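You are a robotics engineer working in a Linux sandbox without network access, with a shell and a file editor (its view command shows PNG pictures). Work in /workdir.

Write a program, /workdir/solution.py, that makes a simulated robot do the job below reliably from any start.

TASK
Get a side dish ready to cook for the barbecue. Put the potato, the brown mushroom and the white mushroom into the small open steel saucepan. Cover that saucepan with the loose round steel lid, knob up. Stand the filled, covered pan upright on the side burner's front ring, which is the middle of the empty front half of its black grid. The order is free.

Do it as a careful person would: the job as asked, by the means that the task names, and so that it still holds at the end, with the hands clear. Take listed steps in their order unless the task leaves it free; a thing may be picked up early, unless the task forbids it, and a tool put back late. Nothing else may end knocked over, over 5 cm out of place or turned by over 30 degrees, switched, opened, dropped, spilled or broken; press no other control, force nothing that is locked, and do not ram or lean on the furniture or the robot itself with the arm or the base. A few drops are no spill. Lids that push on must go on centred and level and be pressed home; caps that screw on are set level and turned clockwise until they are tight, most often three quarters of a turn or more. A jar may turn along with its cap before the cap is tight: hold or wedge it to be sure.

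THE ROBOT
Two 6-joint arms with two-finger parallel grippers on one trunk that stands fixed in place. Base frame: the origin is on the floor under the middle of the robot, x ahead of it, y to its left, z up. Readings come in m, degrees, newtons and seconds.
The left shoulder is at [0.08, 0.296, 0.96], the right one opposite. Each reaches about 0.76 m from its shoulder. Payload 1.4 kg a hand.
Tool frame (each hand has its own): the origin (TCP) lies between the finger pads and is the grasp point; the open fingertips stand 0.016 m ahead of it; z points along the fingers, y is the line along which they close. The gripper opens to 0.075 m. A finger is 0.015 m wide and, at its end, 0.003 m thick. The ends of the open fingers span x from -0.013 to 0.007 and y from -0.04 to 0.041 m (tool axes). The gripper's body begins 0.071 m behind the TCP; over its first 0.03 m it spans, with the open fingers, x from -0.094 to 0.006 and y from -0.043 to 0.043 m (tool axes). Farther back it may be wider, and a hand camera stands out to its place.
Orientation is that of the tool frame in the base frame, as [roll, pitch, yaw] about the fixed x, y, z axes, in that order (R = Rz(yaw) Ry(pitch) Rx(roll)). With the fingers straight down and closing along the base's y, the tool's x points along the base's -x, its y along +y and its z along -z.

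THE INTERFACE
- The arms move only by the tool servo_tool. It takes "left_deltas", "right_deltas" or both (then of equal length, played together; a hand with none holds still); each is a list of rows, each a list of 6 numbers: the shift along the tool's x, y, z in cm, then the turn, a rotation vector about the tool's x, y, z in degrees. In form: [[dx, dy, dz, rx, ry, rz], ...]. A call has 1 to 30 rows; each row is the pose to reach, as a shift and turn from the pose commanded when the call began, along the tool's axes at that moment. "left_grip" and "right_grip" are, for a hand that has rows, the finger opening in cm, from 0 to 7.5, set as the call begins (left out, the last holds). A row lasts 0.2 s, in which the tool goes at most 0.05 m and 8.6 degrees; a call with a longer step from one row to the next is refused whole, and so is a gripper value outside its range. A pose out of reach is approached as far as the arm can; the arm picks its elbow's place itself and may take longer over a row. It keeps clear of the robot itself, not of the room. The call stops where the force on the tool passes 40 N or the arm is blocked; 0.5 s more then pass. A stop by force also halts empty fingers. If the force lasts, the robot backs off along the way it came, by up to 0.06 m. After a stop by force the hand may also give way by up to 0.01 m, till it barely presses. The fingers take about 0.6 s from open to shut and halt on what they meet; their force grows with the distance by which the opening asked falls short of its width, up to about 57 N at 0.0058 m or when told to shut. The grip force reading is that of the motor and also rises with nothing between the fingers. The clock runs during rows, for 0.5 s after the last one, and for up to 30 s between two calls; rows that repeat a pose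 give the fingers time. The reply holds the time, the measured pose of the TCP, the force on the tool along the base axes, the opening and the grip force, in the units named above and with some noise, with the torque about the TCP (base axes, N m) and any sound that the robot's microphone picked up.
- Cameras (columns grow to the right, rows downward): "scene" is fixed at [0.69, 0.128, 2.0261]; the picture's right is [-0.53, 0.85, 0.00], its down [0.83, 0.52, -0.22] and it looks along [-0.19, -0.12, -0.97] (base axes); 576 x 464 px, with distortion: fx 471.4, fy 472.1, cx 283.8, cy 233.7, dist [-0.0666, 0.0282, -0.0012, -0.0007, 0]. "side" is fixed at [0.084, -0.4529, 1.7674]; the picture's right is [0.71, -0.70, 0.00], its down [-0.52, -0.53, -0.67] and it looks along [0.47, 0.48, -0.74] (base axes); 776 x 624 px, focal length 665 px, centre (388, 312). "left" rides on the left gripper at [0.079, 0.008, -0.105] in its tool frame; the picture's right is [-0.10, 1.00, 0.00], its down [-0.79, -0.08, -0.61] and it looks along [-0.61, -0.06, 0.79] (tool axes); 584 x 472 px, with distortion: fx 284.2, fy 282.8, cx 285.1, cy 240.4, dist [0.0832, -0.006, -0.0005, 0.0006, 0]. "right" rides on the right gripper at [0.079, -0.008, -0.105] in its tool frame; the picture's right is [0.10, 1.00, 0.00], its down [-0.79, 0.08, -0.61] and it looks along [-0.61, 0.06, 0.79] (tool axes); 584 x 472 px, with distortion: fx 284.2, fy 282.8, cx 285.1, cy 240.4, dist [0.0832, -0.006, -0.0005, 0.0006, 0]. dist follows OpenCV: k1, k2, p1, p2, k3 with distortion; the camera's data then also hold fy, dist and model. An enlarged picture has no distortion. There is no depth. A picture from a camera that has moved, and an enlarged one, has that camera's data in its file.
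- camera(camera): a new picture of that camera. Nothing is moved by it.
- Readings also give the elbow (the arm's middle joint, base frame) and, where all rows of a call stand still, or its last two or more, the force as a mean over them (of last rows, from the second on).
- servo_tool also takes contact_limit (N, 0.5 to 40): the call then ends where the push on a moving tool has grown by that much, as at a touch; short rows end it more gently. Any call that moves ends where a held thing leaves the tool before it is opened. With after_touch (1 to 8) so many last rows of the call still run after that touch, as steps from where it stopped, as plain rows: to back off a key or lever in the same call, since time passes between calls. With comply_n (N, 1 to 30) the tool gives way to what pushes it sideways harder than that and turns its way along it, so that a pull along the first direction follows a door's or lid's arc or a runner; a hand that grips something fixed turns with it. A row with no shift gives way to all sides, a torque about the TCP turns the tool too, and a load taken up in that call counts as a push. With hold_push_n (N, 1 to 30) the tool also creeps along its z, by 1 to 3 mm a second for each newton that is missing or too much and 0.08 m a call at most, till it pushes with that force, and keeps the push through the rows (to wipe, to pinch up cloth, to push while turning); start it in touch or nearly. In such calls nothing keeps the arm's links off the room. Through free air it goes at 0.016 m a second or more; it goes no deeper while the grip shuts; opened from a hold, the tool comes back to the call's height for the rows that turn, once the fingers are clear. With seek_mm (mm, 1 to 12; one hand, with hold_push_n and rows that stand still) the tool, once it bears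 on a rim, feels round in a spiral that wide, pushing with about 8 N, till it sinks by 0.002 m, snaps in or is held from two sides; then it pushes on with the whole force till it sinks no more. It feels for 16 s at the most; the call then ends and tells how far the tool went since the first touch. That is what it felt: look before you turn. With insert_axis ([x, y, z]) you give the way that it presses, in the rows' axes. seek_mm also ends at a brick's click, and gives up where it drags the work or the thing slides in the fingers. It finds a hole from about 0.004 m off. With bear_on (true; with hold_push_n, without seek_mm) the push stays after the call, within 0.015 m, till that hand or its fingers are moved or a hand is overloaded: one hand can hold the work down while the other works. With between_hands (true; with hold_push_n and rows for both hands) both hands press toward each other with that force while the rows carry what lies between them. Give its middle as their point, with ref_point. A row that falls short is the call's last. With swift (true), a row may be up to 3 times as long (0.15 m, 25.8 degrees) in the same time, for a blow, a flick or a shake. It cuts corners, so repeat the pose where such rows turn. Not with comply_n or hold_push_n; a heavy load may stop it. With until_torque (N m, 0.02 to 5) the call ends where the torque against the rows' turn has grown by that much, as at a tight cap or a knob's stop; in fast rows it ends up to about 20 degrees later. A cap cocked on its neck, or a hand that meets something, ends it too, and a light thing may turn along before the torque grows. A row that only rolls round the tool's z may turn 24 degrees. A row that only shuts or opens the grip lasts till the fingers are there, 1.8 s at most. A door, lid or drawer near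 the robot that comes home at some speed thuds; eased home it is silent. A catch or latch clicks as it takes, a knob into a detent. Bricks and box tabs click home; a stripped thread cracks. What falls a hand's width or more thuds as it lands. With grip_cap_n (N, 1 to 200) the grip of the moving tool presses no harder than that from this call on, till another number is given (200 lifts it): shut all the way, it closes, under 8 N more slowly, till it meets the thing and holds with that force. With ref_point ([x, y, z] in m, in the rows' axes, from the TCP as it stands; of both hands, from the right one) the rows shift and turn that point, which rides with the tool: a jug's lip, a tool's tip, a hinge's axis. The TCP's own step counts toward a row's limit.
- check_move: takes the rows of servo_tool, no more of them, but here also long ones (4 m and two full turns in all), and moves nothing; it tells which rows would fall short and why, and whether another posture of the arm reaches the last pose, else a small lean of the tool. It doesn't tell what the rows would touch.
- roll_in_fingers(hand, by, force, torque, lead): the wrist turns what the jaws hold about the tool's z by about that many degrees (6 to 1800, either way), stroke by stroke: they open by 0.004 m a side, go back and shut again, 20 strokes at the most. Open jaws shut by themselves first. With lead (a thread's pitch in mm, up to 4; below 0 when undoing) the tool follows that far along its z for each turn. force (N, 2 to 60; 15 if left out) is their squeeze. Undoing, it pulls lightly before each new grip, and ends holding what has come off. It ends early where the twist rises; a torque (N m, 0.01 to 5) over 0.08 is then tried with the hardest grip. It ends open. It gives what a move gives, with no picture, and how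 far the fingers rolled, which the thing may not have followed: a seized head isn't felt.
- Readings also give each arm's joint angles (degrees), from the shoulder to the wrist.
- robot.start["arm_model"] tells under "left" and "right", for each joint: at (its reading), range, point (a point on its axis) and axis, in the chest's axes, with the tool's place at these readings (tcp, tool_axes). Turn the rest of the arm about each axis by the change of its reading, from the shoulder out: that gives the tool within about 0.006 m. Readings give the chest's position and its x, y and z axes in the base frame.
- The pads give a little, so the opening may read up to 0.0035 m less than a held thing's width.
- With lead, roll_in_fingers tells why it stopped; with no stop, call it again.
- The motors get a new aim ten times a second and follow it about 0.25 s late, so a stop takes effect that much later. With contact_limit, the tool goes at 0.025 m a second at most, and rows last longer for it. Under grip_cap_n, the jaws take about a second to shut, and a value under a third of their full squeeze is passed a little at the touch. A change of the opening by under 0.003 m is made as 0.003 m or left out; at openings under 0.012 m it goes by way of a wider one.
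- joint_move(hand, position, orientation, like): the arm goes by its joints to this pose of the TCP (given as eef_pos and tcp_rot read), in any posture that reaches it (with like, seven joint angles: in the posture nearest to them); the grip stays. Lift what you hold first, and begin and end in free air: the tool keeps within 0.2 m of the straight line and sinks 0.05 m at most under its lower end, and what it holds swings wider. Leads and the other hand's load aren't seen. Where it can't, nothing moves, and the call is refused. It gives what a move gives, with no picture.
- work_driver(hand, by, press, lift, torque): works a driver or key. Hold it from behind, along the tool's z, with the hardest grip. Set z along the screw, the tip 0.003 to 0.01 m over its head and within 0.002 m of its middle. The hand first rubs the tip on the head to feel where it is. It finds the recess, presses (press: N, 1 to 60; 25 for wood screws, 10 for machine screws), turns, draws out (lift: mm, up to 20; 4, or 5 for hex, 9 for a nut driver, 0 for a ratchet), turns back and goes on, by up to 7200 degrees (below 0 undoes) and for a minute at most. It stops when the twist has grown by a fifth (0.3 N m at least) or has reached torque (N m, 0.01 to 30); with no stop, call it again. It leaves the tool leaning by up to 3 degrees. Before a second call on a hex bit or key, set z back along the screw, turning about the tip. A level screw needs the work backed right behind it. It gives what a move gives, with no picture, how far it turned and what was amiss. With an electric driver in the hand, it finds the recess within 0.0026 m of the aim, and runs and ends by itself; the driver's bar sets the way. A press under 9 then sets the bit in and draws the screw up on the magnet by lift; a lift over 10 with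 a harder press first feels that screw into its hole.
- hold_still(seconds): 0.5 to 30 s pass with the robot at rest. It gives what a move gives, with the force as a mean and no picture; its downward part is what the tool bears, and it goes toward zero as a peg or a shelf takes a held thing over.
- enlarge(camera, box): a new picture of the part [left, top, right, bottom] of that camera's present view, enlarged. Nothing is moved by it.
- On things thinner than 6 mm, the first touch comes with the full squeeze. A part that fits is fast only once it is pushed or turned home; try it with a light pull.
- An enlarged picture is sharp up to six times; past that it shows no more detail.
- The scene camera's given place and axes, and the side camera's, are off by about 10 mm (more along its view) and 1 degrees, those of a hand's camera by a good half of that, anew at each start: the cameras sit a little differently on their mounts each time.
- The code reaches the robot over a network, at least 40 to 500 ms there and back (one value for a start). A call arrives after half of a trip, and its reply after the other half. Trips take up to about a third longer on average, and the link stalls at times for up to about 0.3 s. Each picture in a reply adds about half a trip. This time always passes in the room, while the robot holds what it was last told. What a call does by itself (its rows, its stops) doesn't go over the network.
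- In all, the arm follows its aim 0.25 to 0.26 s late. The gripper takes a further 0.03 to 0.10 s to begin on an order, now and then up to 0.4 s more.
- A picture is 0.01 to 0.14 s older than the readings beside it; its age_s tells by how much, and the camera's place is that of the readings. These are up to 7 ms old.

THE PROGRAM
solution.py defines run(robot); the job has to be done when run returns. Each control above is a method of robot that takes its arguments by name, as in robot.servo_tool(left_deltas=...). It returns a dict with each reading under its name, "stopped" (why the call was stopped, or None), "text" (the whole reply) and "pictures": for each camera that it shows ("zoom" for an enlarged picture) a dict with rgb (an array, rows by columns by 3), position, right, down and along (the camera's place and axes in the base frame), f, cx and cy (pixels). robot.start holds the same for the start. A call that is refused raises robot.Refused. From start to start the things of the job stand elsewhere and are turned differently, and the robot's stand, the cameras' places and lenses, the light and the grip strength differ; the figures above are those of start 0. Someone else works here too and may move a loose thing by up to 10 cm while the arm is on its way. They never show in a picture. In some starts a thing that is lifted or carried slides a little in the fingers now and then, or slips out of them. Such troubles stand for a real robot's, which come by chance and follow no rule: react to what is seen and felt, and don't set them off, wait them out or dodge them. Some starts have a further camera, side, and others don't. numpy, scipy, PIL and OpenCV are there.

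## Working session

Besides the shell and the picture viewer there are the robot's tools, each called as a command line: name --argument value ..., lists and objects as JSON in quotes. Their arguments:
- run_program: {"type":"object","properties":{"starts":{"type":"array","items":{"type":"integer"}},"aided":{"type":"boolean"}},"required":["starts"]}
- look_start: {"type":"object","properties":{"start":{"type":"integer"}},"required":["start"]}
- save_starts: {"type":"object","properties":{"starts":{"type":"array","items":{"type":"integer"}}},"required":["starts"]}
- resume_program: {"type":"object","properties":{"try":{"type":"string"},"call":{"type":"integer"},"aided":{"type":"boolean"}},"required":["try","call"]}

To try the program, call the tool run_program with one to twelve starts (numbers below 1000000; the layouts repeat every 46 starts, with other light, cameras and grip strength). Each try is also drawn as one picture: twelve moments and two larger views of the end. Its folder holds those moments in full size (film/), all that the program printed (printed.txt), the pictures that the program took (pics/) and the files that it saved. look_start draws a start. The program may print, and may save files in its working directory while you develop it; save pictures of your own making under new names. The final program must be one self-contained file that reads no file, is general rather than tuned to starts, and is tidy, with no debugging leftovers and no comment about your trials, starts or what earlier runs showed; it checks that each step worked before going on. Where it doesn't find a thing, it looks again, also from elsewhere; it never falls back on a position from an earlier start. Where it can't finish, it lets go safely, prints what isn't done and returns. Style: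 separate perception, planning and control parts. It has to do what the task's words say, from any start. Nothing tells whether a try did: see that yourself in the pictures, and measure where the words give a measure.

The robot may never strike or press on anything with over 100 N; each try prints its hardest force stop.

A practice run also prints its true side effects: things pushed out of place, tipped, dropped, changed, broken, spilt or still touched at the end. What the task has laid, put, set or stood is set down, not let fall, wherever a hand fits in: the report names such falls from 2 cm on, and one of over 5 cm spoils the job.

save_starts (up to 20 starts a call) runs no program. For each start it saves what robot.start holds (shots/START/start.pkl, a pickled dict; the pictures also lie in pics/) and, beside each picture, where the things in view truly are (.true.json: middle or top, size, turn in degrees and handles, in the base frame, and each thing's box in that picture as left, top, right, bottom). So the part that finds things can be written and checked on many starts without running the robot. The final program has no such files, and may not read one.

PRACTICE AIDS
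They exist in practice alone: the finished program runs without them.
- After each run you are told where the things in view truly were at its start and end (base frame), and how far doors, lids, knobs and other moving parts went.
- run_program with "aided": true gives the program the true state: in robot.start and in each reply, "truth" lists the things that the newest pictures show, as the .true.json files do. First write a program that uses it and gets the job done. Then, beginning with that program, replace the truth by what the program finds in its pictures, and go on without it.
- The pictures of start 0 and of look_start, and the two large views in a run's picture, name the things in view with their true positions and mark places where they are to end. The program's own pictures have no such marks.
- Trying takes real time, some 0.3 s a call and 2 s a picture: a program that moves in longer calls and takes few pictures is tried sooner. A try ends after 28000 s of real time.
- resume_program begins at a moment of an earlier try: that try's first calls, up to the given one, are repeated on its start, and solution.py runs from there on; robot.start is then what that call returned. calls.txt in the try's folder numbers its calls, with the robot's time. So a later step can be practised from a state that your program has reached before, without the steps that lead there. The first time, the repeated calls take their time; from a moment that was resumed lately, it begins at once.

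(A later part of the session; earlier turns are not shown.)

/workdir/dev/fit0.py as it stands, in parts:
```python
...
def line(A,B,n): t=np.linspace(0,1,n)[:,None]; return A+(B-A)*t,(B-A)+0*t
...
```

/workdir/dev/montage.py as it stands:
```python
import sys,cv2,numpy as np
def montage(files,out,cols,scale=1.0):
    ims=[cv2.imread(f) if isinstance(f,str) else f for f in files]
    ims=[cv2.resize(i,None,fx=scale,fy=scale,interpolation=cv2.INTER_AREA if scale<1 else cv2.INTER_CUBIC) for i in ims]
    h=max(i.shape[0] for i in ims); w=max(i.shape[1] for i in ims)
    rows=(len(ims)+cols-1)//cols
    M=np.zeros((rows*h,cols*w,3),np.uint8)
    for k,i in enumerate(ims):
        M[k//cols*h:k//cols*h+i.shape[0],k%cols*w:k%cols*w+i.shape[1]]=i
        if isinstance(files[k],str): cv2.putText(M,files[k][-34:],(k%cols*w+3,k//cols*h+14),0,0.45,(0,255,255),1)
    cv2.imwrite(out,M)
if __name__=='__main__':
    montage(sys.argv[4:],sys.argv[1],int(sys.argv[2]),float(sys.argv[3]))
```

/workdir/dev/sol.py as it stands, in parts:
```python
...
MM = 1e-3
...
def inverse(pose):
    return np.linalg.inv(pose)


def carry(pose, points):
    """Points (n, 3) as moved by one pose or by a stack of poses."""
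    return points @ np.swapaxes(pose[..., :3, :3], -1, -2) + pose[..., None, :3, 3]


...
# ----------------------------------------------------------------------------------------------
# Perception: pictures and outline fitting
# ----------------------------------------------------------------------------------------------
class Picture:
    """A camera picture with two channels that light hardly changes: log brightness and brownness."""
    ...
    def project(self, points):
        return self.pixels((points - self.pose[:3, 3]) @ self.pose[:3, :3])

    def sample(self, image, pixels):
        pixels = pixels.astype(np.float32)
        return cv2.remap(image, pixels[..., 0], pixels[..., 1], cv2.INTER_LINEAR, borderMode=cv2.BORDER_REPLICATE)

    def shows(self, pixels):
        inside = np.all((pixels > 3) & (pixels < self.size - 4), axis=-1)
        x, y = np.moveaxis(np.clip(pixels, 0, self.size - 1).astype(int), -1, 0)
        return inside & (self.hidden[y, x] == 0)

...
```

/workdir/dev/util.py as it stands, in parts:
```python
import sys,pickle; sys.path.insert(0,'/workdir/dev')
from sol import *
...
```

View /tmp/m.jpg

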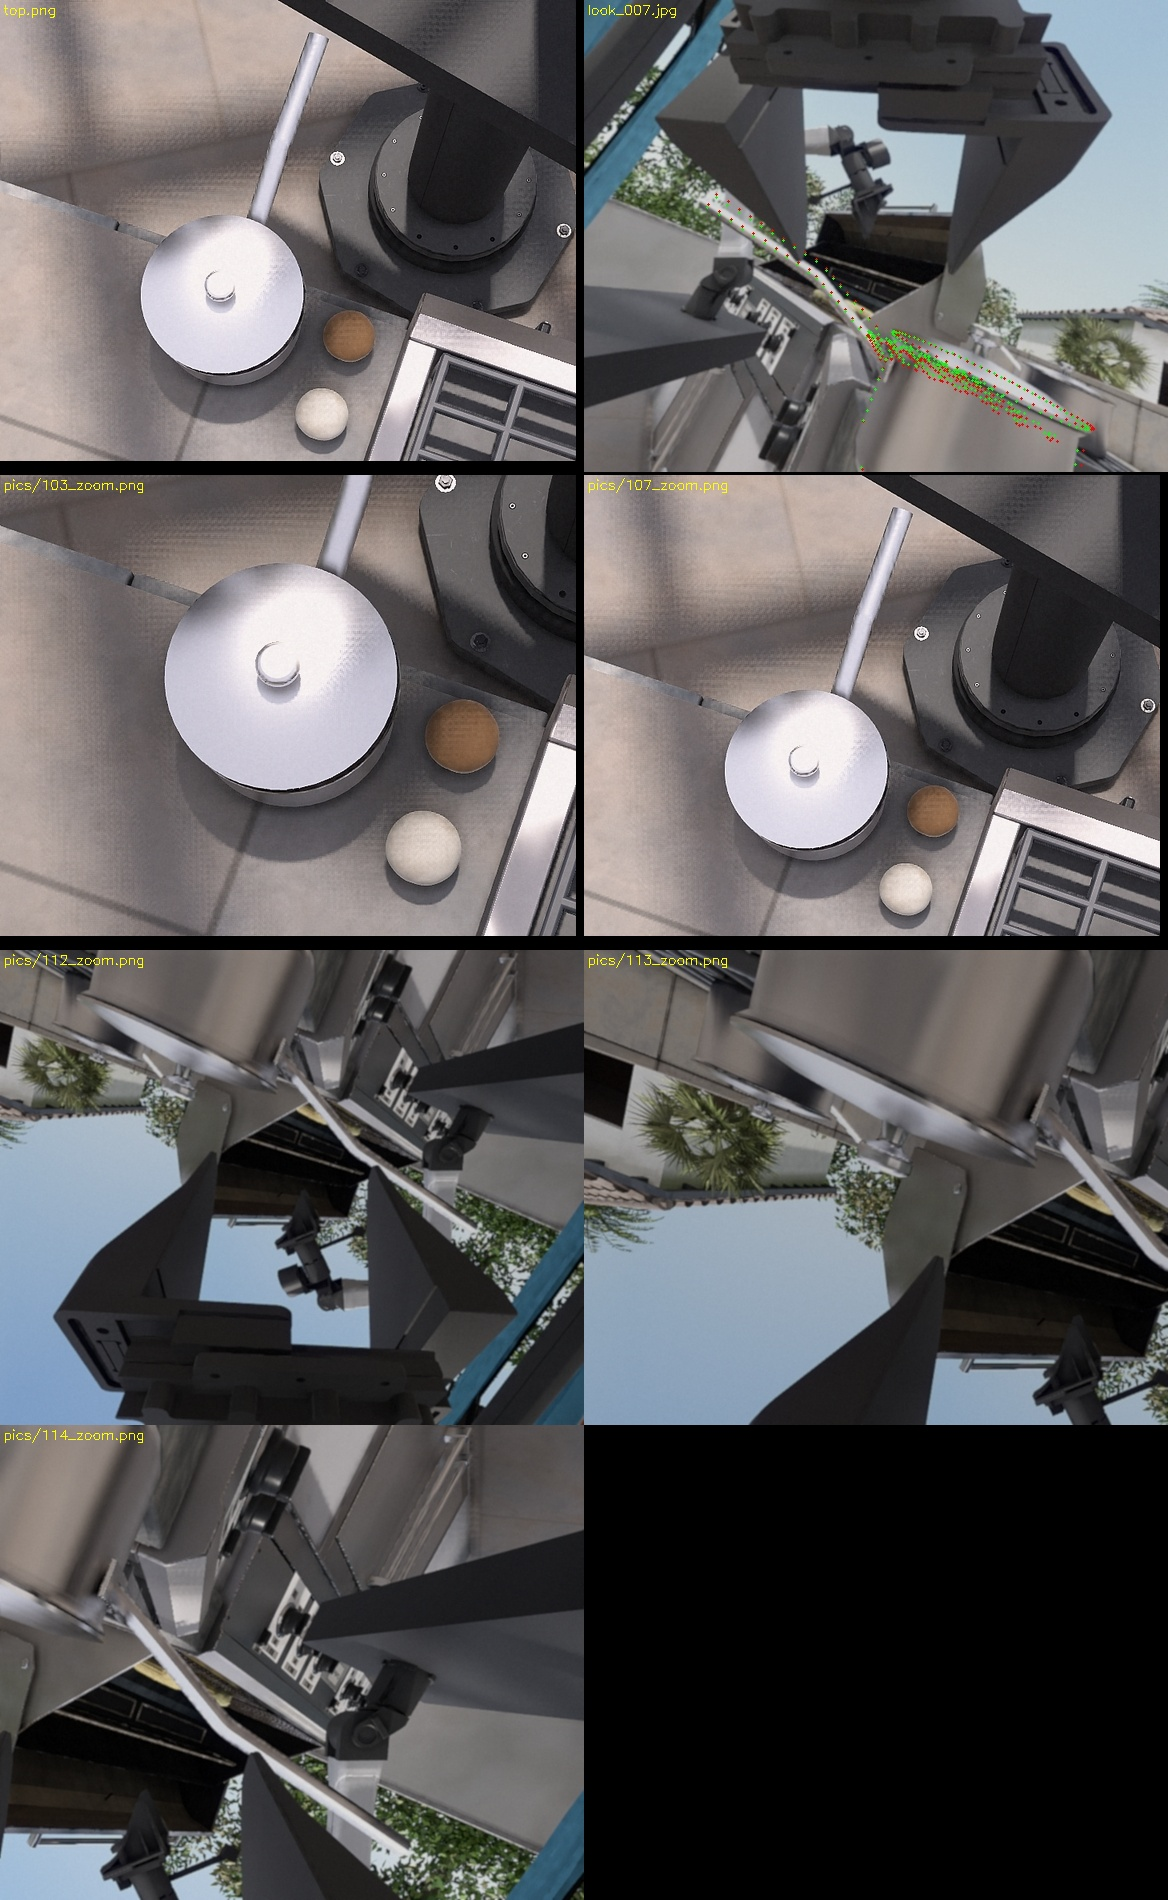

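```bash
cd /workdir; cat > /tmp/h.py <<'EOF'
import sys; sys.path.insert(0,'/workdir/dev')
from util import *
L=pickle.load(open('runs/011_start0/log.pkl','rb')); cam,p0,p1=pickle.load(open('runs/011_start0/cam.pkl','rb'))
raw=Picture(L[7][2]['pictures']['right']); corr=cam@inverse(raw.pose)
xs=np.arange(-90,280,.22)*MM; zs=np.arange(140,-10,-.22)*MM; X,Z=np.meshgrid(xs,zs); P=carry(p1,np.stack([X,0*X,Z],-1).reshape(-1,3))
out=np.zeros(X.shape+(3,),np.uint8)
for i in (8,9,10):
    pic=Picture(L[i][2]['pictures']['zoom']); pic.pose=corr@pic.pose; u=pic.project(P).reshape(X.shape+(2,)); m=pic.shows(u); out[m]=pic.sample(pic.rgb,u)[m]
out=(255*(out[...,::-1]/255.)**.7).astype(np.uint8).copy()
for x in range(-80,280,20): cv2.line(out,(int((x+90)/.22),0),(int((x+90)/.22),999),(0,255,255),1); cv2.putText(out,str(x),(int((x+90)/.22)+2,670),0,.45,(0,255,255))
for z in range(0,140,20): cv2.line(out,(0,int((140-z)/.22)),(1999,int((140-z)/.22)),(0,255,255),1); cv2.putText(out,str(z),(2,int((140-z)/.22)-2),0,.45,(0,255,255))
cv2.imwrite('/tmp/m.jpg',out); print(carry(inverse(p1),cam[None,:3,3]))
EOF
python3 /tmp/h.py
```

```text
[[0.12 0.24 0.11]]
```

View /tmp/m.jpg

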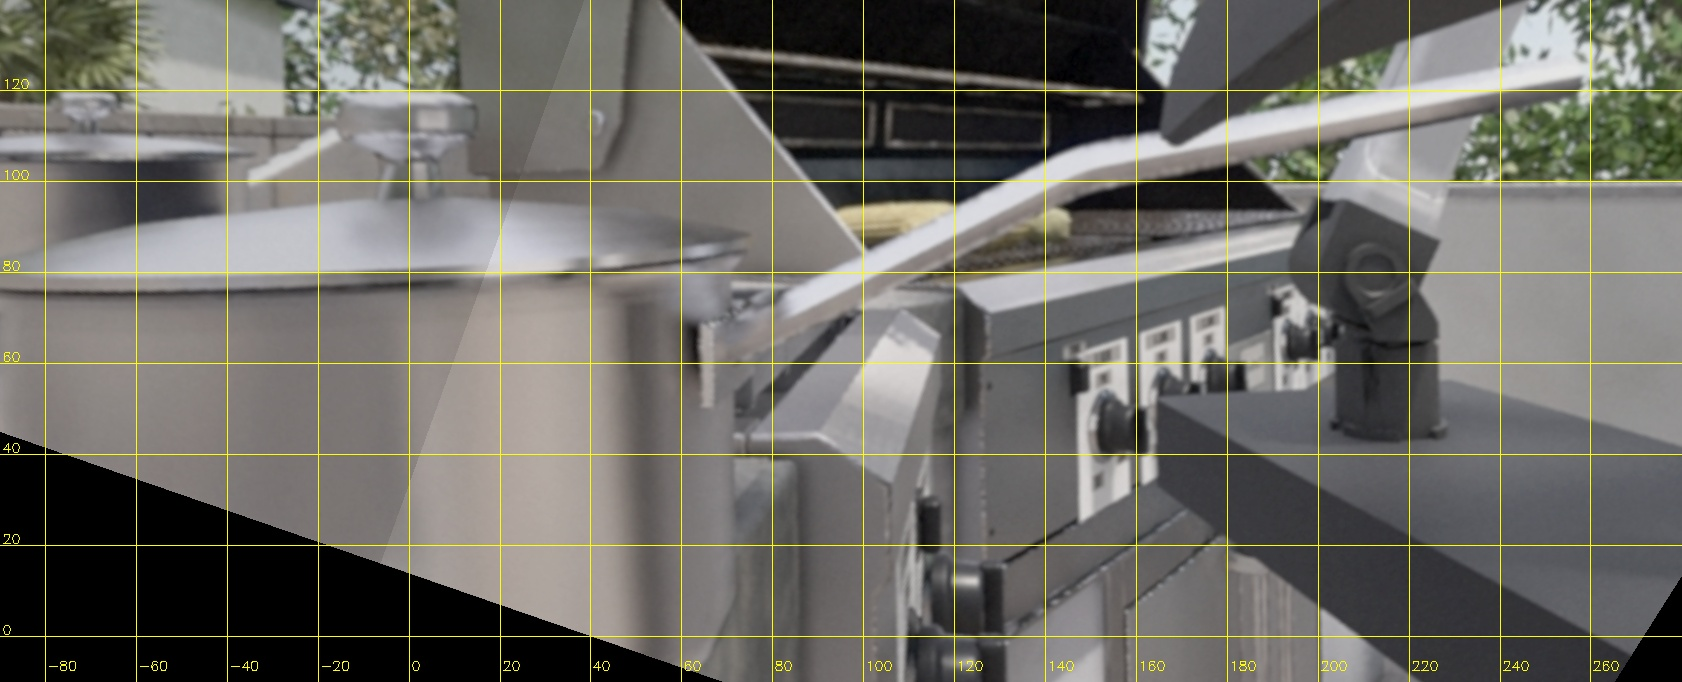

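```bash
cd /workdir; cat dev/montage.py | head -20; python3 dev/montage.py /tmp/m.jpg 4 0.8 $(for s in 1 2 3 4 5 7 9 13 17 23 25 30; do echo shots/$s/pics/000_scene.png; done)
```

```text
import sys,cv2,numpy as np
def montage(files,out,cols,scale=1.0):
    ims=[cv2.imread(f) if isinstance(f,str) else f for f in files]
    ims=[cv2.resize(i,None,fx=scale,fy=scale,interpolation=cv2.INTER_AREA if scale<1 else cv2.INTER_CUBIC) for i in ims]
    h=max(i.shape[0] for i in ims); w=max(i.shape[1] for i in ims)
    rows=(len(ims)+cols-1)//cols
    M=np.zeros((rows*h,cols*w,3),np.uint8)
    for k,i in enumerate(ims):
        M[k//cols*h:k//cols*h+i.shape[0],k%cols*w:k%cols*w+i.shape[1]]=i
        if isinstance(files[k],str): cv2.putText(M,files[k][-34:],(k%cols*w+3,k//cols*h+14),0,0.45,(0,255,255),1)
    cv2.imwrite(out,M)
if __name__=='__main__':
    montage(sys.argv[4:],sys.argv[1],int(sys.argv[2]),float(sys.argv[3]))
```

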